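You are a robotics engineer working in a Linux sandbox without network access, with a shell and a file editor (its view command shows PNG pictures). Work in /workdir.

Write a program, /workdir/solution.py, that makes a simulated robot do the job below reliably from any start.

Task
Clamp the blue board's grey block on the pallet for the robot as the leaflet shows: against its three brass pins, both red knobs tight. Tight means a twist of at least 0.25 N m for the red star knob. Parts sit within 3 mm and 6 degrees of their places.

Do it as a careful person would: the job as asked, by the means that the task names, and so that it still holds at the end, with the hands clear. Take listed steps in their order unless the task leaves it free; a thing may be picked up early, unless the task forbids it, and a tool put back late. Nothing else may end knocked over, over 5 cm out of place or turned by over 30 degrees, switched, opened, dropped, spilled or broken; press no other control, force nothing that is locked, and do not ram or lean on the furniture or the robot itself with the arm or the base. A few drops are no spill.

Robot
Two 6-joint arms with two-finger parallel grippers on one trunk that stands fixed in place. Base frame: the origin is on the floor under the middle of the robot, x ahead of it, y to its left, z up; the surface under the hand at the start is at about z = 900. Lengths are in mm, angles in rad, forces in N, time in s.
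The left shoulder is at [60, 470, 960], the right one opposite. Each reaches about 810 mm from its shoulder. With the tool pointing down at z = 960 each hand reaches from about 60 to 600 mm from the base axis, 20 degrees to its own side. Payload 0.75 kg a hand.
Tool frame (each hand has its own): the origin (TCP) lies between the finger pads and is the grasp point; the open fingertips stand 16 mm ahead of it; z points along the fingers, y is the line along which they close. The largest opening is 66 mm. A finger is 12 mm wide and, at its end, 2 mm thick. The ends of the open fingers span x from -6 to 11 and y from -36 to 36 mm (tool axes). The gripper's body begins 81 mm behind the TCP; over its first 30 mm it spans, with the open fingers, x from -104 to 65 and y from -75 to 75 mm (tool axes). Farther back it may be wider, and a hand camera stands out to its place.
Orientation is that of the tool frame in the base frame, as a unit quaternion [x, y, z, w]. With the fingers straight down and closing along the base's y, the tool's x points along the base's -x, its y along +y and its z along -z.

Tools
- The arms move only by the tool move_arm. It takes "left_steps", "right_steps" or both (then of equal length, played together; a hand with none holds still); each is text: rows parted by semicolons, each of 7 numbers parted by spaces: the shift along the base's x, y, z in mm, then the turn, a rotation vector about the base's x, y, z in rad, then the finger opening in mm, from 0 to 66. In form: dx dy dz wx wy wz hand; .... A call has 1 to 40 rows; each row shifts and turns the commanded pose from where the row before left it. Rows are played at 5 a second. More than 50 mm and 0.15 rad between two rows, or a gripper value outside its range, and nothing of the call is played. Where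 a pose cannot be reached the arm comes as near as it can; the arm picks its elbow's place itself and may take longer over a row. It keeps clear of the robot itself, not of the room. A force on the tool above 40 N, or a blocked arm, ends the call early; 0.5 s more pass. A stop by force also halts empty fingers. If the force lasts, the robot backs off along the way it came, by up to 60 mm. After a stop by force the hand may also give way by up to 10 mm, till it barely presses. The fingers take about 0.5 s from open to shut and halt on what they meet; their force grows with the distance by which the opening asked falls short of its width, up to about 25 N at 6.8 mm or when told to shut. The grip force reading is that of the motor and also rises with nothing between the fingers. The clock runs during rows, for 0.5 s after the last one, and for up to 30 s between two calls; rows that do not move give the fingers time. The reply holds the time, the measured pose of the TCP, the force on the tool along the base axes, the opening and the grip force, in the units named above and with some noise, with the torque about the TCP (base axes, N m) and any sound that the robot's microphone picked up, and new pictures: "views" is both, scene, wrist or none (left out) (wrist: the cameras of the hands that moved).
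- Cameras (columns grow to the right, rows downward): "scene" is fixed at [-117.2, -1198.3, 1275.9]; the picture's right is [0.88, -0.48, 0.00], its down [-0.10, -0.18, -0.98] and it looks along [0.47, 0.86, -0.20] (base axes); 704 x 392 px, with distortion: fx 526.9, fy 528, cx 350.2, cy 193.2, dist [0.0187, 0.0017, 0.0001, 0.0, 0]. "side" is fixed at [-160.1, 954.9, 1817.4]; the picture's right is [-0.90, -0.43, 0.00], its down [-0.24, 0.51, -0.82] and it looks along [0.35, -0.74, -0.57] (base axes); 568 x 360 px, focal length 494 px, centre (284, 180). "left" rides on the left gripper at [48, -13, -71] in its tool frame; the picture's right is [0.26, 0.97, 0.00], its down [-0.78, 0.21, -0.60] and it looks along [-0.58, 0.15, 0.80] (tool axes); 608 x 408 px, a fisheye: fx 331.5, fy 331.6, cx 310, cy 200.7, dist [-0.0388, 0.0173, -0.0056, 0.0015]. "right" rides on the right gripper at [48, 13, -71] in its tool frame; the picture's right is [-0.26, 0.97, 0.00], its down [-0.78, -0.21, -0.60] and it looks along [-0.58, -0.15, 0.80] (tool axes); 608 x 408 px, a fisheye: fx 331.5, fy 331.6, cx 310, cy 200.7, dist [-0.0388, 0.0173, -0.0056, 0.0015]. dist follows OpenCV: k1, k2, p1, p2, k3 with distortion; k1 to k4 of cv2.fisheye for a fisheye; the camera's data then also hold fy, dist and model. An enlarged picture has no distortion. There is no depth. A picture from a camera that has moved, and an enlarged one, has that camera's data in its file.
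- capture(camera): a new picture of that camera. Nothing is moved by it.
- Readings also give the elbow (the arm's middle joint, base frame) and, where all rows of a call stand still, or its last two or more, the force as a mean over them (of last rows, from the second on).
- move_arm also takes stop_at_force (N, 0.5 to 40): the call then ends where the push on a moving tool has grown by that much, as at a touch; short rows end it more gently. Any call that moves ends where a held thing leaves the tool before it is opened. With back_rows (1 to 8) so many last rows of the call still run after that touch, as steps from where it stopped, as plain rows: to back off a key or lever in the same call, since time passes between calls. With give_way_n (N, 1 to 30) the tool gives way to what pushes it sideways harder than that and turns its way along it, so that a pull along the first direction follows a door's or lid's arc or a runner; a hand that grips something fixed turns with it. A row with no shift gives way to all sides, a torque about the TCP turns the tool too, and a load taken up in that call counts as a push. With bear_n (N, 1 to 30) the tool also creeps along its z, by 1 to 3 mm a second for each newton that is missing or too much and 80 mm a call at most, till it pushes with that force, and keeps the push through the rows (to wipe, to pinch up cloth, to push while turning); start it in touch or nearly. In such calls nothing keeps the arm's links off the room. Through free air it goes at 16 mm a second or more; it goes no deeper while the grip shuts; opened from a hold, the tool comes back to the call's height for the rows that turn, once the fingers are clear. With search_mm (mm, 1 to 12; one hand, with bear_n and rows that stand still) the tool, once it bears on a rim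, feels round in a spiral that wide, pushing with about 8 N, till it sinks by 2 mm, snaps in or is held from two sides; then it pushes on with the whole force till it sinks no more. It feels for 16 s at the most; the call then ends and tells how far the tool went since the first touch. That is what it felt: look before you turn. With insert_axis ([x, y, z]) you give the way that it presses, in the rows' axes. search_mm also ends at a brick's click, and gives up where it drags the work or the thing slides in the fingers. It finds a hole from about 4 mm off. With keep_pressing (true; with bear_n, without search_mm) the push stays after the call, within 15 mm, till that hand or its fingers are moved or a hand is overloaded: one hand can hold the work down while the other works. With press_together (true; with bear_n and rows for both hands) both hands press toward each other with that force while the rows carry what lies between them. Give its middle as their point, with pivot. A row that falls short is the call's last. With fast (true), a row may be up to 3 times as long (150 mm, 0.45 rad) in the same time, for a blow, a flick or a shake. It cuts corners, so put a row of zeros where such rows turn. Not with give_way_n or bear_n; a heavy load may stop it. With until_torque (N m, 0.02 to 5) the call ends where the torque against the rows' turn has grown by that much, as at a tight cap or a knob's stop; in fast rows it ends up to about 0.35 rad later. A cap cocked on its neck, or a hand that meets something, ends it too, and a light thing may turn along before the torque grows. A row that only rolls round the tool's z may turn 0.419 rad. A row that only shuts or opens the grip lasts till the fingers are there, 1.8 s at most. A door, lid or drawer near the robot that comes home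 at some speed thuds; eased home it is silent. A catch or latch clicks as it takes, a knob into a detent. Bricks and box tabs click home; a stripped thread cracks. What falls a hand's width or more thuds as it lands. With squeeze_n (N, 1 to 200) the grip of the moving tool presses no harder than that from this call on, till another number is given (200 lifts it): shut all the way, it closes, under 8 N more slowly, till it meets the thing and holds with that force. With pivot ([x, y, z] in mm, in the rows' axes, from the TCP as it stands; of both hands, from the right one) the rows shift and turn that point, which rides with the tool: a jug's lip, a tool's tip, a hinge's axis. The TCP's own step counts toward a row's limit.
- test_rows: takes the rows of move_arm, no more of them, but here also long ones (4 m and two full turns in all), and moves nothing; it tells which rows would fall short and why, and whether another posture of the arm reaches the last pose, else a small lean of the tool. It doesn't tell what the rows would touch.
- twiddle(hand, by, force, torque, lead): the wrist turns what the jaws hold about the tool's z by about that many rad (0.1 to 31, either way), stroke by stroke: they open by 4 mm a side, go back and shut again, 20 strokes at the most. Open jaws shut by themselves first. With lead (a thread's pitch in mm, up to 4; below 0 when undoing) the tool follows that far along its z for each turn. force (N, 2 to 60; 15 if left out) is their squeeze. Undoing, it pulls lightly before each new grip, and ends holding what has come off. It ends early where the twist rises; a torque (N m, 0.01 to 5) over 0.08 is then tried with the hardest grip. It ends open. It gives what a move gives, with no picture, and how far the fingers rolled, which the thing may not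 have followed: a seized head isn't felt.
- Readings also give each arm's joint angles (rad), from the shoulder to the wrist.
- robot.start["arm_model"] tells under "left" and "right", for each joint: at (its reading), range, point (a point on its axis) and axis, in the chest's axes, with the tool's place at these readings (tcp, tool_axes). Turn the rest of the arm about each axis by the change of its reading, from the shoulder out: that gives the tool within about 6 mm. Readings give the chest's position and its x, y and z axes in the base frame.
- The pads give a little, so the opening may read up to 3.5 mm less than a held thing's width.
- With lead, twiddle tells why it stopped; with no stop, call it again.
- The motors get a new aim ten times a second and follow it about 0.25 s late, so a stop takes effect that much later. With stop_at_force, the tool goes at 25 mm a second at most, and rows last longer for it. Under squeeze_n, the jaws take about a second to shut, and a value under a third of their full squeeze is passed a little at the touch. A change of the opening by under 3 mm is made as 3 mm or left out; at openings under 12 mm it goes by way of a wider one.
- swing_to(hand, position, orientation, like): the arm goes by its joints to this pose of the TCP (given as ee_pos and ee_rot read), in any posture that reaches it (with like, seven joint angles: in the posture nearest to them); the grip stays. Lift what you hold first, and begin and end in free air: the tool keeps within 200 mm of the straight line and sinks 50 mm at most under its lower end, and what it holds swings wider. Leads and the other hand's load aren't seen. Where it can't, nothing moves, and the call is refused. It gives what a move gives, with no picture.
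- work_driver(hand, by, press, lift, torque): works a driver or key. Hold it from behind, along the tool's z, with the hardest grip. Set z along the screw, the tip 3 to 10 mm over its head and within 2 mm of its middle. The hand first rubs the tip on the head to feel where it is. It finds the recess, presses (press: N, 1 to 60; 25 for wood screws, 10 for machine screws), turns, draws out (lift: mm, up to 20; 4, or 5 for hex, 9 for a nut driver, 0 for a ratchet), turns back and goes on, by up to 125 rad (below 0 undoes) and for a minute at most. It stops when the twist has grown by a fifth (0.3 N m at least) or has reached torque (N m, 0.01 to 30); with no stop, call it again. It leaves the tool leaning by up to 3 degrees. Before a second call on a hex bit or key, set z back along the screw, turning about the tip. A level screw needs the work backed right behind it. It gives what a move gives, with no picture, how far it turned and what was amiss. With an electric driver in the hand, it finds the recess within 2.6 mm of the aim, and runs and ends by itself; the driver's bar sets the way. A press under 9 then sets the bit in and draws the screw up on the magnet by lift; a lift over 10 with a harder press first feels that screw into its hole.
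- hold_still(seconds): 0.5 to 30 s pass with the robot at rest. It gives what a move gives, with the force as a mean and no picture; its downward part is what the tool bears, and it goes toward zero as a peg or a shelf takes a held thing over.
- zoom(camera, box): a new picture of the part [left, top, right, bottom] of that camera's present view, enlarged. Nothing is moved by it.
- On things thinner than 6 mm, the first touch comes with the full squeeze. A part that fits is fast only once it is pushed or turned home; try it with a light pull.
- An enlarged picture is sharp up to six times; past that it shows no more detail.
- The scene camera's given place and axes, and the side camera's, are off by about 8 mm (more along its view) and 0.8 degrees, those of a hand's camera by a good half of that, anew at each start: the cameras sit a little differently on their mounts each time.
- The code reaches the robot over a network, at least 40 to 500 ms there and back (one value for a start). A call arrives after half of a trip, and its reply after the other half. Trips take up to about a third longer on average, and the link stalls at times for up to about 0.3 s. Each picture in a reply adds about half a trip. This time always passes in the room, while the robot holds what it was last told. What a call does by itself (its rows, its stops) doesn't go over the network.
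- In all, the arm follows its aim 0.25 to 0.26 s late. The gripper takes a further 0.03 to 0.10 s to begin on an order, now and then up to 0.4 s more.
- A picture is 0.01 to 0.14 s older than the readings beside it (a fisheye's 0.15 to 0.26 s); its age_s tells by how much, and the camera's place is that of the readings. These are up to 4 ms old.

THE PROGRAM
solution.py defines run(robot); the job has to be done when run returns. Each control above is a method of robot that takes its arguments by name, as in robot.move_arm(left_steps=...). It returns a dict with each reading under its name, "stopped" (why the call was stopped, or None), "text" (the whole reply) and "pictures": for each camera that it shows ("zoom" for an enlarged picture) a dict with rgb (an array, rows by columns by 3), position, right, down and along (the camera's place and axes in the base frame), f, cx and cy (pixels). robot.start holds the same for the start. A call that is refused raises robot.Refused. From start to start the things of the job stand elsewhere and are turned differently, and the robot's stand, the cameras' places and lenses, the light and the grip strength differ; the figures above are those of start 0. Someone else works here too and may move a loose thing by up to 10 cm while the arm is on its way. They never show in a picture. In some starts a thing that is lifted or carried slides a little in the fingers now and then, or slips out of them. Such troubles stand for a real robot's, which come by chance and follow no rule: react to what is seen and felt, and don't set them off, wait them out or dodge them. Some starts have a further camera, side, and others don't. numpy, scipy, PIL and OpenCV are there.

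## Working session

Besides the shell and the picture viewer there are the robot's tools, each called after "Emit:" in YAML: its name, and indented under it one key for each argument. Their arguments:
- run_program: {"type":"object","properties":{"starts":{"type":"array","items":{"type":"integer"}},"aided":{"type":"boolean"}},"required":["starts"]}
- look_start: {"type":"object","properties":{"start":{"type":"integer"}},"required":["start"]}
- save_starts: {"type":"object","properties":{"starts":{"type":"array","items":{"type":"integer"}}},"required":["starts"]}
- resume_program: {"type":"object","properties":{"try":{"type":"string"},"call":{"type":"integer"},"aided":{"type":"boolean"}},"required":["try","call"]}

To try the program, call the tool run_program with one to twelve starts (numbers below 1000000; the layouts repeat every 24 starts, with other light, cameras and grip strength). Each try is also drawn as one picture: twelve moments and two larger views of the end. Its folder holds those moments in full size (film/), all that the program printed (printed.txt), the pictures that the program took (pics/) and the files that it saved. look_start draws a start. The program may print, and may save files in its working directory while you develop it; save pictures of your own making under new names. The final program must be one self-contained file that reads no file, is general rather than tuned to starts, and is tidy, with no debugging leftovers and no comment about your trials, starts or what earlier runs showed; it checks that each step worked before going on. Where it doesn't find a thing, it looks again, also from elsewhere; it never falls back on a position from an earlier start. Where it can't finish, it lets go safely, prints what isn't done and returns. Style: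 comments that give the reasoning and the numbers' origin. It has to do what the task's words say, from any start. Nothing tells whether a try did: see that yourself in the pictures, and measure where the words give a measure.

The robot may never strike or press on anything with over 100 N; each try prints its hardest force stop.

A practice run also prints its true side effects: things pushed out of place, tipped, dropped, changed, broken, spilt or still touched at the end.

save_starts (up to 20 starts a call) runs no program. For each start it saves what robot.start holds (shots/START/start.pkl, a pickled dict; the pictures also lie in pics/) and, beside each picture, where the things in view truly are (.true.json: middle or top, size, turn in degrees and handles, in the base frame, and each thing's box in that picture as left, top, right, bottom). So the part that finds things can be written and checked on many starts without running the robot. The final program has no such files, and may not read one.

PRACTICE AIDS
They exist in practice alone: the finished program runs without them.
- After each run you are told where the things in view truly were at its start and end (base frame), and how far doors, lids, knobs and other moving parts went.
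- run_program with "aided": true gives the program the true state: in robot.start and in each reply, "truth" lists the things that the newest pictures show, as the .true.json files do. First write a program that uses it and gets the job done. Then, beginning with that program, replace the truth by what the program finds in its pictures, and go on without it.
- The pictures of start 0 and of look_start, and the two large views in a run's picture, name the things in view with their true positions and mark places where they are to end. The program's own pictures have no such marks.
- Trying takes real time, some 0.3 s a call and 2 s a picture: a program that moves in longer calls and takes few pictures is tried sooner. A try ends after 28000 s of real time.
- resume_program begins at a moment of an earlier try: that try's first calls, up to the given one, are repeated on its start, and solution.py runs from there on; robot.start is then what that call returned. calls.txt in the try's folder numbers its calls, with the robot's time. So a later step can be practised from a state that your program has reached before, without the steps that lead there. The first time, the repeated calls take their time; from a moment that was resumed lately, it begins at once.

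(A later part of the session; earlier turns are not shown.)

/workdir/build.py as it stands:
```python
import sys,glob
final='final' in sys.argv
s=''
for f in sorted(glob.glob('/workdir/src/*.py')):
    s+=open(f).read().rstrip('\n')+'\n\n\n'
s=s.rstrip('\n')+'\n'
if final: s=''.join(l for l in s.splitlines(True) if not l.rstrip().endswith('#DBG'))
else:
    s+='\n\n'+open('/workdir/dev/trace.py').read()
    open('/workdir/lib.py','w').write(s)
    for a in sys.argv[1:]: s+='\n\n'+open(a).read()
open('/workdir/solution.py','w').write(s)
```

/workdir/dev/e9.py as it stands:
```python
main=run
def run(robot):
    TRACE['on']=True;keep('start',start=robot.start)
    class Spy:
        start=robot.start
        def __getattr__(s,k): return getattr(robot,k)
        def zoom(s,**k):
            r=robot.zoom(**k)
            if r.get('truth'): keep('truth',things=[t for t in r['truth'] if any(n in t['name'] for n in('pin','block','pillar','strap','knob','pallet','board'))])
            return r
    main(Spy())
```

```bash
cd /workdir; cat src/50_scene.py src/35_terrain.py
```

```text
# ---------------------------------------------------------------- what the robot knows

class Part:
    def __init__(self, kind, T):
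        self.kind, self.T = kind, T
        self.held = None  # its pose in the tool frame, while a hand holds it
        self.goal = None  # its place on the pallet, once it is seen to be there
        self.tight = False  # for a knob


class Scene:
    """The arms, the things found so far, and the ways to look at them."""

    def __init__(self, robot):
        self.calibration = Calibration()
        self.arms = [Arm(robot, name, self.calibration) for name in ("left", "right")]
        self.out = list(self.arms)  # the arms that are not parked
        self.random = np.random.default_rng(0)
        self.fixtures, self.parts, self.clutter = {}, [], []
        self.surveyed = False
        self.last_seen = {}  # for a kind of which a part is lost: points where it was

    def missing(self, kind):
        return len(kind.goals if kind in KINDS else [kind]) - sum(p.kind is kind for p in self.parts)

    def things(self, *without):
        """The shapes and poses of all that was found and is not in a hand."""
        return ([(shape, place(None)) for shape, place in self.fixtures.items() if shape not in without]
                + [(p.kind, p.T) for p in self.parts if p.held is None and p not in without])

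    def terrain(self, *without):
        unseen = [(UNSEEN, np.eye(4))] * any(map(self.missing, KINDS))
        return Terrain(self.things(*without) + self.clutter + unseen)

    def park(self, arm):
        if arm in self.out:
            beside = shift(*arm.shoulder + [230, 0, 200]) @ turn(EY, np.pi)
            arm.travel(arm.joints(beside), self.terrain())
            self.out.remove(arm)

    def go(self, arm, posture, opening):
        """Only one arm at a time is over the work."""
        for other in self.arms:
            if other is not arm:
                self.park(other)
        self.out, arm.opening = [arm], opening
        arm.travel(posture, self.terrain())

    def viewpoint(self, arm, points, near, earlier=(), without=()):
        """The posture whose picture adds most to the earlier views of the points, and how much."""
        a, b, c, d = self.random.random((4, 4000))
        cameras = (pose(p=self.random.choice(points, len(a))) @ turn(EZ, 2 * np.pi * a)
                   @ turn(EY, np.sqrt(b)) @ shift(z=near * (0.9 + 1.3 * c ** 2))
                   @ turn(EY, np.pi) @ turn(EZ, 2 * np.pi * d) @ turn(EX, -0.2))
        tools = cameras @ inv(self.calibration.errors(arm)[2])
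        q = arm.solve(tools)
        picks = np.flatnonzero((arm.slack(q) > 0) & (tools[:, 2, 2] < -0.6))[:300]
        picks = picks[self.terrain().headroom(tools[picks], arm.outline(), 12)[0] > 25]
        if not len(picks):
            return None, 0
        cameras, q = cameras[picks], q[picks]
        terrain = Terrain(self.things(*without))
        worth = sight(cameras, points, near, terrain, arm.blind)
        rays = unit(cameras[:, None, :3, 3] - points)
        for view in earlier:
            # A second view is worth half, and only if it comes from 30 degrees away.
            apart = norm(rays - unit(view.T[:3, 3] - points), axis=2)
            had = sight(view.T[None], points, near, terrain, view.arm.blind)
            worth *= 1 - np.minimum(2 * had, 1) * (1 - np.minimum(apart, 0.5))
        worth = worth.mean(1)
        best = np.argmax(worth * (1 - 0.06 * np.abs(q - arm.posture).max(1)))
        return q[best], worth[best]

    def view(self, arm, *window):
        view = View(arm.picture(*window), np.eye(4))
        view.arm, view.posture, view.fingers = arm, arm.posture, hand_shape(arm.width, True)
        view.number = TRACE["n"] = TRACE["n"] + 1  #DBG
        keep("view", arm=arm.name, q=arm.posture, width=arm.width, pic=view.picture, n=view.number)  #DBG
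        return self.placed(view)

    def placed(self, view):
        """The view, with its camera where the calibration now puts it."""
        view.T = view.arm.camera(view.posture)
        view.hand = [(view.fingers, view.arm.tool_at(view.posture))]
        return view

    def look(self, arm):
        """Take a wide picture, and learn from it where its camera truly is."""
        view = self.view(arm)
        self.calibration.loosen(arm, 0.001)
        for shape, place in self.fixtures.items():
            others = self.things(shape) + arm.carried()
            if self.shows(view, shape, place(None), others):
                for slide in 0.4, 4, 20:
                    self.calibration.unsettle(shape, self.arms, slide)
                    if self.register(view, shape, place, others):
                        break
                else:
                    self.surveyed = False
                    raise Setback(f"the {shape.name} is not where it was")
        keep("look", n=view.number, T=view.T, tool=arm.tool, state=self.calibration.state, cov=self.calibration.cov, parts=[(p.kind.name, p.T if p.held is None else arm.tool @ p.held) for p in self.parts])  #DBG
        return view

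    def look_at(self, points, near, earlier=(), without=(), arms=None):
        """Look at points from a new side, with the arm that sees them best."""
        offers = [(*self.viewpoint(arm, points, near, earlier, without), arm)
                  for arm in arms or self.arms]
        posture, _, arm = max(offers, key=lambda offer: offer[1] * (4 + (offer[2] in self.out)))
        if posture is None:
            raise Setback("no place to look from")
        self.go(arm, posture, 66)
        return self.look(arm)

    @staticmethod
    def shows(view, shape, T, others=()):
        """Whether a fixture can be fitted. From afar the view is so flat that wrong fits look good too."""
        return norm(T[:3, 3] - view.T[:3, 3]) < 520 and len(view.edges(shape, T, others)) >= 70

    def register(self, view, shape, place, others, least=50):
        """Fit a fixture, and correct the calibration by the fit."""
        def relation(state):
            return inv(view.arm.camera(view.posture, state)) @ place(state)

        if not self.shows(view, shape, place(None), others):
            return False
        T, _, prior = self.calibration.expect(relation)
        # The encoders' steps of 1.5 mrad blur each single view.
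        prior = prior + spread([0.3] * 3 + [0.001] * 3)
        own = view.from_camera(others)
        vague = np.trace(prior[:3, :3]) > 16
        fit = (best_fit(shape, T, prior, [own], (), 16, (70, 50, 30, 16, 9, 5, 3)) if vague
               else Fit(shape, T, prior, [own], (), (9, 5, 3)))
        good = fit.seen >= least and fit.support > (0.55 if vague else 0.4)
        say("   reg", view.number, shape.name, vague, fit.seen, fit.support, gap(inv(T), inv(fit.T)) * [1, 1, 1, 57, 57, 57])  #DBG
        if good:
            self.calibration.learn(relation, fit.T, prior, fit.cov)
            self.placed(view)
        return good

    def register_fingers(self, arm, views):
        """Learn the camera's seat from the open fingers, seen against all those backgrounds."""
        def relation(state):
            return inv(self.calibration.errors(arm, state)[2])

        T, _, prior = self.calibration.expect(relation)
        own = [view.from_camera() for view in views]
        for view in own:
            view.hand = []
        fit = best_fit(views[0].fingers, T, prior, own, (), 30, (24, 14, 9, 5, 3))
        say("fingers", arm.name, fit.seen, fit.support, gap(T, fit.T) * [1, 1, 1, 57, 57, 57], np.diag(prior)[:3] ** 0.5)  #DBG
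        if fit.support < 0.5:
            raise Setback(f"the {arm.name} camera does not show its fingers")
        self.calibration.learn(relation, fit.T, prior, fit.cov)

    def spot_fixtures(self, view):
        """Try yellow stripes for the pallet, then blue patches for the board.

        Returns points on those that did not fit, which are worth a better look.
        """
        calibration, hints = self.calibration, []
        across = turn(EZ, -np.pi / 2)
        if PALLET not in self.fixtures:
            for T, length, width in list(view.patches(YELLOW, 0.25, 0)):
                if 60 < length < 330 and width < 40:
                    T, before = T @ across @ shift(55), calibration.state.copy()
                    calibration.state = calibration.centred_on(T, self.arms)
                    if self.register(self.placed(view), PALLET, lambda _: np.eye(4), (), 250):
                        self.fixtures[PALLET] = lambda _: np.eye(4)
                        self.clutter = [(BEHIND, np.eye(4))]
                        return self.spot_fixtures(view)
                    calibration.state = before
                    self.placed(view)
                    hints.append(apply(T, PALLET.marks[1][:, :3]))
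        elif BOARD not in self.fixtures:
            for T, length, width in list(view.patches(BLUE, 0.2, BOARD_TOP)):
                if 60 < width and length < 450:
                    T = T @ across
                    calibration.state[:3] = *T[:2, 3], yaw_of(T[:, 0])
                    if length > 250 and self.register(view, BOARD, calibration.board, (), 200):
                        self.fixtures[BOARD] = calibration.board
                        break
                    hints.append(apply(T, SLAB.samples[::8, :3] * [1, 1, 0]))
        return hints

    def find_fixtures(self):
        self.calibration.reset()
        self.fixtures, self.parts, self.clutter = {}, [], [(UNSEEN, shift(1040, 0, 200))]
        bench = np.mgrid[350:620:30, -400:401:30, 900:901].reshape(3, -1).T
        views, hints = [], []
        for _ in range(16):
            hinted = bool(hints)
            points = hints.pop(0) if hinted else apply(self.calibration.errors(self.arms[0])[0], bench)
            views.append(self.look_at(points + 25 * EZ, 300, () if hinted else [*map(self.placed, views)]))
            known = len(self.fixtures)
            fresh = self.spot_fixtures(views[-1])
            if BOARD in self.fixtures:
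                return
            if not hinted or len(self.fixtures) > known:
                hints = fresh
        raise Setback("the pallet and the board were not found")

    def ground(self, border, step):
        """A grid of points over the fixtures and a border round them."""
        grid = np.mgrid[-400:300:step, -800:801:step, 5:6].reshape(3, -1).T.astype(float)
        return grid[np.any([shape.distance(apply(inv(place(None)), grid)) < border
                            for shape, place in self.fixtures.items()], 0)
                    & (BEHIND.distance(grid) > 0)]

    def survey(self):
        """Find the fixtures, and calibrate both arms on views that cover them; return the views."""
        self.find_fixtures()
        views = []
        for arm in sorted(self.arms, key=lambda arm: arm not in self.out):
            own = []
            for _ in range(5):
                own.append(self.look_at(self.ground(55, 25), 230, views + own, arms=[arm]))
            self.register_fingers(arm, own)
            views += own
        keep("survey", n=[v.number for v in views], state=self.calibration.state, cov=self.calibration.cov)  #DBG
        for shape, place in self.fixtures.items():
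            fit = Fit(shape, place(None), spread([0.5] * 3 + [0.002] * 3),
                      [*map(self.placed, views)], self.things(shape), (3,))
            say("SURVEY", shape.name, fit.seen, fit.merit)  #DBG
            if fit.merit < 0.35:
                raise Setback(f"the views of the {shape.name} do not agree")
        return views

    def refit(self, part, views):
        """Fit a resting part near where it should be; tell whether it is there."""
        kind = part.kind
        fit = best_fit(kind, part.T, resting_doubt(kind, part.T), views, self.things(part), 5)
        say("   refit", [v.number for v in views], kind.name, fit.seen, fit.merit, gap(part.T, fit.T) * [1, 1, 1, 57, 57, 57])  #DBG
        keep("fit", n=views[-1].number, cam=views[-1].T, tool=views[-1].hand[0][1], kind=kind.name, T=fit.T, T0=part.T)  #DBG
        if fit.merit > 0.33:
            part.T = fit.T
        return fit.merit > 0.33

    def lose(self, part, reason, places):
        self.parts.remove(part)
        self.last_seen[part.kind] = np.atleast_2d(places)
        raise Setback(f"a {part.kind.name} {reason}")

    def confirm(self, part):
        """Look at a part from two sides; if it is not there, it is lost."""
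        views = []
        for _ in range(2):
            views.append(self.look_at(apply(part.T, part.kind.points[::3]), 170, views, [part]))
        if not self.refit(part, views):
            self.lose(part, "is not where it was", part.T[:3, 3])

    def doubted(self, view):
        """The parts that a view should show plainly but does not."""
        doubted = []
        for part in self.parts:
            if part.held is None and part.kind in KINDS and norm(part.T[:3, 3] - view.T[:3, 3]) < 350:
                fit = Fit(part.kind, part.T, resting_doubt(part.kind, part.T), [view], self.things(part), (6, 4, 3))
                whole = len(part.kind.edges(apply(inv(part.T), view.T[:3, 3])))
                if fit.seen > 0.6 * whole and fit.support < 0.22:
                    say("   DOUBT", view.number, part.kind.name, part.T[:3, 3], fit.seen, fit.support)  #DBG
                    doubted.append(part)
        return doubted

    def holes(self, kind):
        """The poses of a pin or a pillar in the holes of the board and of the pallet."""
        if kind not in (PIN, PILLAR):
            return []
        mouths = [self.calibration.board() @ shift(*hole) for hole in BOARD_HOLES]
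        mouths += [shift(*hole) for hole in PIN_HOLES + PILLAR_HOLES]
        return [T @ shift(z=kind.foot - kind.entry) for T in mouths]

    def search(self, kind, spots, views):
        """Take in the missing things of a kind that the views show; return a doubtful fit, if any."""
        def vacant(fit):
            core = apply(fit.T, 0.6 * kind.points)
            return all(p.kind.distance(apply(inv(p.T), core)).min() > 0 for p in self.parts)

        def sure(fit):
            """True fits come to 0.45 and more; chance ones to under 0.3, if seen in two views."""
            return fit.merit > 0.38 and fit.seen > 1.2 * len(kind.edges(apply(inv(fit.T), views[-1].T[:3, 3])))

        seats = self.holes(kind) or (kind.goals if kind in KINDS else [])
        if kind is KNOB:
            seats = [T @ shift(z=z) @ turn(EZ, np.arange(0, 60, 15) * DEG) for T in seats for z in (1, 4, 7)]
        while before := self.missing(kind):
            fits = candidates(kind, spots, views, self.things(), seats)
            say("search", kind.name, len(spots), len(views), *[f"{f.merit:.2f}@{f.T[:3, 3].round()}" for f in fits[:4]])  #DBG
            for fit in fits:
                if self.missing(kind) and sure(fit) and vacant(fit):
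                    self.parts.append(Part(kind, fit.T))
            if self.missing(kind) == before:
                return next((fit for fit in fits if fit.merit > 0.22 and vacant(fit)), None)
        return None

    def seek(self, kind, spots, views, rounds):
        """Search those spots, with further views of them and of what is doubtful while a part is missing."""
        doubtful = self.search(kind, spots, views) if views else None
        for _ in range(rounds):
            if not self.missing(kind):
                return
            targets = [(self.random.choice(spots, 200), 220)] * 3
            if doubtful:
                targets[:1] = [(apply(doubtful.T, kind.points[::3]), 180)] * 2
            for points, near in targets:
                views.append(self.look_at(points, near, views))
            doubtful = self.search(kind, spots, views)

    def take_stock(self):
        """Find the parts on and round the board: the plainest first, since each explains edges away."""
        views, spots = self.survey(), self.ground(150, 4)
        off = BOARD.distance(apply(inv(self.calibration.board()), spots))
        for kind in KNOB, STRAP, BLOCK:
            self.search(kind, spots[off < 20], views)
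        for thing in HANDLE, TIN:
            self.search(thing, spots[off > 20][::3], views)
        for kind in KNOB, STRAP, BLOCK, PIN, PILLAR:
            self.search(kind, spots[off < 125], views)
        self.surveyed = True
        for kind in filter(self.missing, KINDS[::-1]):
            self.seek(kind, spots, views, 2)

    def find_lost(self):
        """Look for missing parts: first round where they were last, then all over."""
        for kind in filter(self.missing, KINDS):
            spots, views = self.ground(190, 4), []
            if kind in self.last_seen:
                off = norm(spots[:, None, :2] - self.last_seen.pop(kind)[:, :2], axis=2).min(1)
                self.seek(kind, spots[off < off.min() + 120], views, 2)
            self.seek(kind, spots, views, 4)
            if self.missing(kind):
                raise Setback(f"a {kind.name} is nowhere to be seen")


# ---------------------------------------------------------------- keeping clear

class Terrain:
    """The height of what stands on the bench, on a 1 mm grid. The hands come from above."""

    LOW, SIZE = np.array([-500, -900]), np.array([1300, 1800])

    def __init__(self, things):
        self.maps = {0: np.full(self.SIZE, BENCH, np.float32)}
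        for shape, T in things:
            for solid in shape.solids:
                self.add(solid, T)

    def add(self, solid, T):
        corners = self.cells(apply(T, solid.corners))
        window = tuple(slice(cells.min(), cells.max() + 1) for cells in corners)
        grid = np.moveaxis(np.mgrid[window], 0, -1) + self.LOW
        normals = solid.normals @ T[:3, :3].T
        up = np.where(np.abs(normals[:, 2]) < 1e-6, 1e-6, normals[:, 2])
        bound = (solid.offsets + normals @ T[:3, 3] - grid @ normals[:, :2].T) / up
        top, bottom = bound[..., up > 0].min(-1), bound[..., up < 0].max(-1)
        heights = self.maps[0][window]
        heights[:] = np.maximum(heights, np.where(top >= bottom, top, BENCH))

    def cells(self, points):
        return tuple(np.clip(points[..., i] + (0.5 - self.LOW[i]), 0, self.SIZE[i] - 1).astype(int)
                     for i in (0, 1))

    def height(self, points, radius=0):
        """The greatest height within that radius of each point."""
        if radius not in self.maps:
            disc = cv2.getStructuringElement(cv2.MORPH_ELLIPSE, (2 * radius + 1,) * 2)
            self.maps[radius] = cv2.dilate(self.maps[0], disc)
        return self.maps[radius][self.cells(points)]

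    def headroom(self, poses, points, *radii):
        """For each radius and pose: how far the points stay above all within that radius."""
        room = np.zeros((len(radii), len(poses)))
        for first in range(0, len(poses), 100):
            placed = apply(poses[first:first + 100], points)
            for row, radius in zip(room, radii):
                row[first:first + 100] = (placed[..., 2] - self.height(placed, radius)).min(1)
        return room
```

```bash
cd /workdir; cat src/30_vision.py src/37_search.py
```

```text
# ---------------------------------------------------------------- fitting shapes to pictures

class View:
    """An enlarged (so undistorted) picture, its camera's pose and what blocks its sight."""

    def __init__(self, picture, T):
        self.rgb, self.T = picture["rgb"], T
        self.f, self.centre = picture["f"], np.array([picture["cx"], picture["cy"]])
        self.image = cv2.GaussianBlur(self.rgb.astype(np.float32), (0, 0), 0.9)
        self.size = np.array(self.rgb.shape[1::-1])
        self.hand = []
        self.picture = picture  #DBG

    def from_camera(self, others=()):
        """The same view in its camera's frame, with the others blocking its sight too."""
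        view = copy(self)
        view.T = np.eye(4)
        view.hand = [(shape, inv(self.T) @ T) for shape, T in [*self.hand, *others]]
        return view

    def pixels(self, points):
        v = (points - self.T[:3, 3]) @ self.T[:3, :3]
        return self.centre + self.f * v[..., :2] / np.maximum(v[..., 2:], 1)

    def inside(self, pixels):
        return ((pixels > 3) & (pixels < self.size - 4)).all(-1)

    def on_level(self, pixels, z):
        """Where the rays through these pixels meet the level z."""
        rays = np.c_[(pixels - self.centre) / self.f, np.ones(len(pixels))] @ self.T[:3, :3].T
        return self.T[:3, 3] + rays * (z - self.T[2, 3]) / np.minimum(rays[:, 2:], -0.01)

    def patches(self, tint, least, z):
        """Patches of a tint as oblongs on the level z: pose (x lengthwise), length and width."""
        mask = (self.image @ tint > least * (self.image.mean(2) + 30)).astype(np.uint8)
        mask = cv2.morphologyEx(mask, cv2.MORPH_CLOSE, np.ones((3, 3)))
        outlines = cv2.findContours(mask, cv2.RETR_EXTERNAL, cv2.CHAIN_APPROX_SIMPLE)[0]
        for outline in sorted(outlines, key=cv2.contourArea, reverse=True)[:6]:
            corners = self.on_level(outline[:, 0], z)[:, :2].astype(np.float32)
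            middle, sides, angle = cv2.minAreaRect(corners)
            angle += 90 * (sides[0] < sides[1])
            yield shift(*middle, z) @ turn(EZ, angle % 180 * DEG), max(sides), min(sides)

    def open(self, points):
        """A quick test of many points: which are in the picture and not behind a finger."""
        tangents = (self.pixels(points) - self.centre) / self.f
        return ~self.arm.blind[tuple(np.clip(np.round(20 * tangents) + 20, 0, 40).astype(int).T)]

    def share(self, points, tint):
        """How strong a tint is at those points, against their brightness."""
        u, v = np.clip(self.pixels(points), 0, self.size - 1).astype(int).T
        return self.image[v, u] @ tint / (self.image[v, u].mean(1) + 30)

    def clear(self, points, others=()):
        """Which points are in the picture, behind neither the hand nor the others."""
        free = self.inside(self.pixels(points))
        for shape, T in [*self.hand, *others]:
            back = inv(T)
            free &= ~shape.hides(apply(back, self.T[:3, 3]), apply(back, points), 0.6)
        return free

    def edges(self, shape, T, others=()):
        samples = shape.edges(apply(inv(T), self.T[:3, 3]))
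        points = apply(T, samples[:, :3])
        # Drawn 2 mm toward the camera, so that a thing isn't hidden by what it stands on.
        return samples[self.clear(points + 2 * unit(self.T[:3, 3] - points), others)]

    def project(self, samples, T):
        """Pixels and outward normals of edge samples, and how a twist of T moves them outward."""
        points = apply(T, samples[:, :3])
        rays = points - self.T[:3, 3]
        planes = np.cross(rays, samples[:, 3:6] @ T[:3, :3].T)
        planes *= np.where((planes * (samples[:, 6:9] @ T[:3, :3].T)).sum(1) < 0, -1, 1)[:, None]
        planes /= norm(planes @ self.T[:3, :2], axis=1, keepdims=True) + 1e-9
        rate = planes * self.f / (rays @ self.T[:3, 2])[:, None]
        return (self.pixels(points), planes @ self.T[:3, :2],
                np.hstack([rate, np.cross(points - T[:3, 3], rate)]))

    def colours(self, pixels):
        p = pixels.astype(np.float32)
        return cv2.remap(self.image, p[..., 0], p[..., 1], cv2.INTER_LINEAR,
                         borderMode=cv2.BORDER_REPLICATE)

    def match(self, pixels, normals, tints, reach):
        """How far out along each normal the likeliest edge lies, and its weight (0 to 1)."""
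        k = np.arange(-int(reach.max()) - 2, int(reach.max()) + 3)
        track = pixels[:, None] + normals[:, None] * k[:, None]
        aside = normals[:, None, ::-1] * [1.5, -1.5]
        left, right = self.colours(track + aside), self.colours(track - aside)
        profile = (left + right + self.colours(track)) / 3
        fall = profile[:, :-2] - profile[:, 2:]
        # Square roots, so that a step in the dark counts for more than the same in the bright.
        gain = np.sqrt(150 / (profile[:, 1:-1].mean(2) + 40))
        step = gain * np.where(tints.any(1)[:, None], (fall * tints[:, None]).sum(2),
                               norm(fall, axis=2) / 1.7)
        a, b, c, k = step[:, :-2], step[:, 1:-1], step[:, 2:], k[2:-2]
        # An edge that crosses the expected one at more than about 30 degrees is another's.
        aligned = norm((left - right)[:, 2:-2], axis=2) < 0.9 * norm(fall[:, 1:-1], axis=2)
        peak = (b >= a) & (b > c) & aligned & (np.abs(k) <= reach[:, None])
        merit = peak * np.sqrt(np.clip(b, 0, 60)) * np.exp(-0.8 * (k / reach[:, None]) ** 2)
        best = np.arange(len(pixels)), merit.argmax(1)
        a, b, c = a[best], b[best], c[best]
        offset = k[best[1]] + np.clip(0.5 * (a - c) / np.minimum(a - 2 * b + c, -1e-6), -0.5, 0.5)
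        # Steps of up to 3 grey levels are grain.
        return offset, np.clip((b - 3) / 6, 0, 1) * (merit[best] > 0)


class Fit:
    """The pose near T that lays a shape's edges on the pictures' edges.

    prior is the covariance of T. The results: T, its covariance cov, the number
    of edge samples in sight (seen) and the share of them that found an edge (support).
    """

    def __init__(self, shape, T, prior, views, others=(), reaches=(14, 9, 6, 4, 3), begin=None):
        start, stiffness = T, np.linalg.inv(prior)
        self.T = T if begin is None else begin
        self.cov, self.seen, self.support = prior, 0, 0.0
        for reach in reaches:
            found = []
            for view in views:
                samples = view.edges(shape, self.T, others)
                if reach > 25:  # From so far off, only coloured edges can be told from others.
                    samples = samples[np.ptp(samples[:, 9:], axis=1) > 0]
                if len(samples):
                    pixels, normals, J = view.project(samples, self.T)
                    doubt = np.sqrt(((J @ prior) * J).sum(1))
                    found.append((J, *view.match(pixels, normals, samples[:, 9:],
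                                                 np.minimum(3 + 3 * doubt, reach))))
            if not found:
                self.seen, self.support = 0, 0.0
                continue
            J, offset, weight = (np.concatenate(column) for column in zip(*found))
            moved, step = gap(start, self.T), np.zeros(6)
            for _ in range(4):
                w = weight / (1 + ((offset - J @ step) / (0.4 * reach)) ** 2) ** 2
                self.cov = np.linalg.inv(J.T @ (J * w[:, None]) + stiffness)
                step = self.cov @ (J.T @ (w * offset) - stiffness @ moved)
            self.T = nudge(self.T, step)
            self.seen = len(J)
            self.support = np.mean(weight * (np.abs(offset - J @ step) < 1.2))

    @property
    def merit(self):
        """The support, marked down where little of the shape is in sight."""
        return self.support * self.seen / (self.seen + 25)


def best_fit(shape, T, prior, views, others=(), tries=8, reaches=(14, 9, 6, 4, 3)):
    """The best of several fits that begin at poses drawn from the prior."""
    widest = spread([15] * 3 + [0.3] * 3)
    scatter = np.linalg.inv(np.linalg.inv(prior) + np.linalg.inv(widest))
    twists = np.random.default_rng(0).normal(size=(tries, 6)) @ np.linalg.cholesky(scatter).T
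    twists[0] = 0
    return max((Fit(shape, T, prior, views, others, reaches, begin) for begin in nudge(T, twists)),
               key=lambda fit: fit.merit)
# ---------------------------------------------------------------- finding loose things

def sight(cameras, points, near, terrain, blind):
    """How well each camera sees each point: 1 from near, less from afar, 0 if it is hidden."""
    local = apply(inv(cameras), points)
    tangents = local[..., :2] / np.maximum(local[..., 2:], 1)
    u, v = np.moveaxis(np.clip(np.round(20 * tangents) + 20, 0, 40).astype(int), -1, 0)
    rays = cameras[:, None, :3, 3] - points
    probes = points[:, None] + unit(rays)[:, :, None] * np.arange(8, 100, 10)[:, None]
    free = (probes[..., 2] > terrain.height(probes)).all(2)
    return free * ~blind[u, v] * np.minimum(near / norm(rays, axis=2), 1) ** 2


@lru_cache(None)
def stances(thing):
    """The ways for a thing to lie, 15 degrees of yaw apart.

    Each has a line of points under it, its turns as it tips along that line, and for
    each turn the height of its underside over those points.
    """
    found, xs = [], np.arange(-55, 56, 5)
    skin = np.vstack([thing.corners] + [solid.samples[:, :3] for solid in thing.solids])
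    for base in np.eye(4), turn(EX, np.pi), turn(EY, np.pi / 2), turn(EX, np.pi / 2):
        tipped = turn(EY, np.arange(-42, 43, 7) * DEG) @ base
        points = apply(tipped, skin)[:, None]
        underside = np.where(np.abs(points[..., 0] - xs[:, None]) <= 2.5, points[..., 2], np.inf).min(2)
        for yaw in turn(EZ, np.arange(0, 360, 15) * DEG):
            twins = yaw @ base @ thing.twins
            if all(np.abs(twins - turns[6]).max((1, 2)).min() > 0.01 for _, turns, _ in found):
                found.append((np.outer(xs, yaw[:3, 0]), yaw @ tipped, underside))
    return found


def resting_poses(thing, spots, terrain):
    """For each stance, the poses over those spots in which tipping either way lifts the thing."""
    for below, turns, underside in stances(thing):
        z = (terrain.height(spots[:, None] + below)[:, None] - underside).max(2)
        spot, tip = np.nonzero((z[:, 1:-1] < z[:, :-2]) & (z[:, 1:-1] < z[:, 2:]))
        yield shift(*spots[spot, :2].T, z[spot, tip + 1]) @ turns[tip + 1]


@lru_cache(None)
def aspects(thing):
    """28 edge samples of a thing (place, tangent) for each 15 degrees of latitude and longitude."""
    table = np.zeros((13, 24, 56, 3), np.float32)
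    for down, around in np.ndindex(13, 24):
        samples = thing.edges(apply(turn(EZ, 15 * around * DEG) @ turn(EY, 15 * down * DEG), 280 * EZ))
        table[down, around] = samples[np.arange(28) * len(samples) // 28, :6].reshape(56, 3)
    return table


class EdgeMap:
    """For 12 directions, each pixel's distance from an edge that no known thing explains."""

    def __init__(self, view, known):
        self.view = view
        slopes = np.array([cv2.Sobel(view.image, cv2.CV_32F, *way) for way in ((1, 0), (0, 1))])
        channel = (slopes ** 2).sum(0).argmax(2)[None, ..., None]
        dx, dy = np.take_along_axis(slopes, channel, 3)[..., 0] * np.sqrt(150 / (view.image.mean(2) + 40))
        edges = cv2.Canny(dx.astype(np.int16), dy.astype(np.int16), 16, 30, L2gradient=True)
        for shape, T in known:
            samples = view.edges(shape, T, [thing for thing in known if thing[1] is not T])
            ends = [view.pixels(apply(T, samples[:, :3] + way * samples[:, 3:6])) for way in (-3, 3)]
            cv2.polylines(edges, list(np.stack(ends, 1).round().astype(np.int32)), False, 0, 3)
        heading = np.arctan2(dx, -dy)
        self.distances = np.array([
            cv2.distanceTransform(255 - edges * (np.cos(2 * (heading - k * np.pi / 12)) > 0.75), cv2.DIST_L2, 3)
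            for k in range(12)])
        self.distances[:, [0, -1]] = self.distances[:, :, [0, -1]] = 99

    def score(self, thing, poses, slack):
        """For each pose, the share of the thing's outline that has an edge within slack mm."""
        own = (inv(self.view.T) @ poses).astype(np.float32)
        eyes = unit(inv(own)[:, :3, 3])
        down, around = np.round(np.array([np.arccos(eyes[:, 2]), yaw_of(eyes)]) * 12 / np.pi).astype(int)
        samples = aspects(thing)[down, around % 24] @ own[:, :3, :3].swapaxes(1, 2)
        (x, y, z), (dx, dy, dz) = (samples[:, ::2] + own[:, None, :3, 3]).T, samples[:, 1::2].T
        k = np.round(np.arctan2(dy * z - y * dz, dx * z - x * dz) * (12 / np.pi)).astype(int) % 12
        scale = self.view.f / np.maximum(z, 1)
        u, v = (np.clip(offset * scale + float(centre + 0.5), 0, size - 1).astype(int)
                for offset, centre, size in zip((x, y), self.view.centre, self.view.size))
        return np.maximum(1 - self.distances[k, v, u] / (1 + slack * scale), 0).mean(0)


def candidates(thing, spots, views, known, seats, count=10):
    """Fits of a thing that rests over one of the spots or in one of the seats, the best first."""
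    terrain, maps = Terrain(known), [EdgeMap(view, known) for view in views]
    tint, least = thing.colour

    def nearness(middles):
        weights = np.array([view.open(middles) * np.minimum(250 / norm(middles - view.T[:3, 3], axis=1), 1) ** 2
                            for view in views])
        return weights * (weights > 0.25)

    def tinted(poses):
        shares = np.array([view.share(poses[:, :3, 3], tint) for view in views])
        return poses[(nearness(poses[:, :3, 3]) * (shares - least)).sum(0) > 0]

    def score(poses, slack):
        total, weights = np.zeros(len(poses)), nearness(poses[:, :3, 3])
        for edge_map, weight, shown in zip(maps, weights, weights > 0):
            total[shown] += weight[shown] * edge_map.score(thing, poses[shown], slack)
        # A single view cannot tell near from far, so it counts for less than several.
        return total / (weights.sum(0) + 0.5)

    batches = [tinted(batch) if tint.any() else batch for batch in resting_poses(thing, spots, terrain)]
    batches.append(np.reshape(seats, (-1, 4, 4)))
    poses, scores = np.vstack(batches), np.concatenate([score(batch, 6) for batch in batches])
    random, fits = np.random.default_rng(0), []
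    while len(fits) < 3 * count and scores.max(initial=0) > 0.15:
        T = poses[scores.argmax()]
        off = norm(poses[:, :3, 3] - T[:3, 3], axis=1)
        scores[off < 35] *= 0.93  # so that one busy patch does not take up the whole list
        near = np.flatnonzero(off < 9)
        alike = np.einsum("aij,bij->ab", poses[near, :3, :3], (T @ thing.twins)[:, :3, :3]).max(1) > 2.7
        scores[near[alike]] = 0
        for size in 1, 0.7, 0.5, 0.3:
            twists = size * random.normal(size=(120, 6)) * [2.5, 2.5, 0.7, 0, 0, 0.08]
            if 0.02 < abs(T[2, 2]) < 0.999:
                twists[:, 2:5] = size * random.normal(size=(120, 3)) * [2, 0.07, 0.07]
            tries = np.vstack([[T], nudge(T, twists)])
            marks = score(tries, 4 * size)
            T = tries[marks.argmax()]
        fits.append((marks.max(), T))
    fits = [Fit(thing, T, resting_doubt(thing, T), views, known, (5, 3, 3))
            for _, T in sorted(fits, key=lambda fit: -fit[0])[:count]]
    return sorted(fits, key=lambda fit: -fit.merit)


def resting_doubt(thing, T):
    """The covariance of a resting thing's pose: what it rests on fixes its height and tilt."""
    flat = np.abs(T[2, :3]).max() > 0.999 and not (thing.round and abs(T[2, 2]) < 0.9)
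    tip = 0.01 if flat else 0.04
    cov = spread([1, 1, 1, tip, tip, 0.001 if thing.round else 0.04], T[:3, :3] if thing.round else np.eye(3))
    cov[:3, :3] = np.diag(np.square([1.5, 1.5, 0.5 if flat else 1]))
    return cov
```

```bash
cd /workdir; export OMP_NUM_THREADS=1 OPENBLAS_NUM_THREADS=1; python3 build.py dev/e9.py; cat dev/trace.py; cat a16.py; cat lg.sh; timeout 500 python3 a16.py 9 2>&1 | tail -40
```

```text
import pickle, time, os
TRACE = {'on': False, 'n': 0, 'now': 0}
def say(*a):
    with np.printoptions(precision=2, suppress=True, linewidth=200):
        t = '%6.1f ' % TRACE['now'] + ' '.join('%.2f' % x if isinstance(x, (float, np.floating)) else str(x) for x in a)
    if TRACE['on']:
        open('log.txt', 'a').write(t + '\n')
    elif TRACE.get('echo'):
        print(t)
def keep(tag, **d):
    if TRACE['on']:
        with open('trace.pkl', 'ab') as f:
            pickle.dump(dict(tag=tag, t=TRACE['now'], **d), f)
from dev.dims import *
for s in map(int,sys.argv[1:]):
    S,V,tr=surveyed(s,13 if s in(0,2,4,6,9,11) else 12);t0=time.time();S.survey=lambda:V
    def no(*a,**k): raise Setback('more looks')
    S.look_at=no
    try: S.take_stock()
    except Setback as e: print(e)
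    o=[f"{p.kind.name}{min([norm(p.T[:3,3]-t.T[:3,3]) for t in tr if t.kind is p.kind],default=0):.0f}" for p in S.parts];t1=time.time()
    def pick(m):
        a=m.arm;a.read=a.forward(a.solve(m.part.T@m.grip));a.load=m.part;m.part.held=inv(m.grip);o.append(f"{m.part.kind.name[:3]}:{a.name[0]}{np.arccos(-a.tool[2,2].clip(-1,1))/DEG:.0f}")
    def put(a,places):
        pl,T,op=landing(a,places,S.terrain());p=a.load;a.read=a.forward(a.solve(T@inv(p.held)));p.T,p.held,a.load=T,None,None;o[-1]+=f"/{np.arccos(-a.tool[2,2].clip(-1,1))/DEG:.0f}"+(f"M{a.moment(a.posture,p.kind.weight):.1f}" if a.moment(a.posture,p.kind.weight)>11.4 else "")
    def screw(k):
        a,g,h,l=widest_swing(S,k);k.tight=True;o.append(f"[{a.name[0]}{np.arccos(-g[2,2])/DEG:.0f} {(h-l)/DEG:.0f}]")
    S.pick,S.put,S.screw_down,S.inspect=pick,put,screw,int
    try: S.assemble()
    except Setback as e: print(e)
    print(s,*o,round(t1-t0),round(time.time()-t1),flush=True)
# lg.sh run start t0 t1 [grep -v pattern]
awk -v a=$3 -v b=$4 '$1>=a && $1<=b' runs/$(printf %03d $1)_*start$2/log.txt | grep -v "${5:-zzzz}" | sed -E 's/([0-9]\.[0-9])[0-9]([] ])/\1\2/g;s/  */ /g;s/\[ /[/g;s/ \]/]/g;s/^ *([0-9]+)\.[0-9]/\1/;s/(sink.*\]) \S+$/\1/;s/sink/s/' | cut -c1-150
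no pin lies so that it can be gripped
9 knob1 knob1 strap1 strap1 block1 handle0 tin0 pin1 pin198 pin1 pillar1 pillar1 pin:l52/52 pin:r52/52 27 3
```

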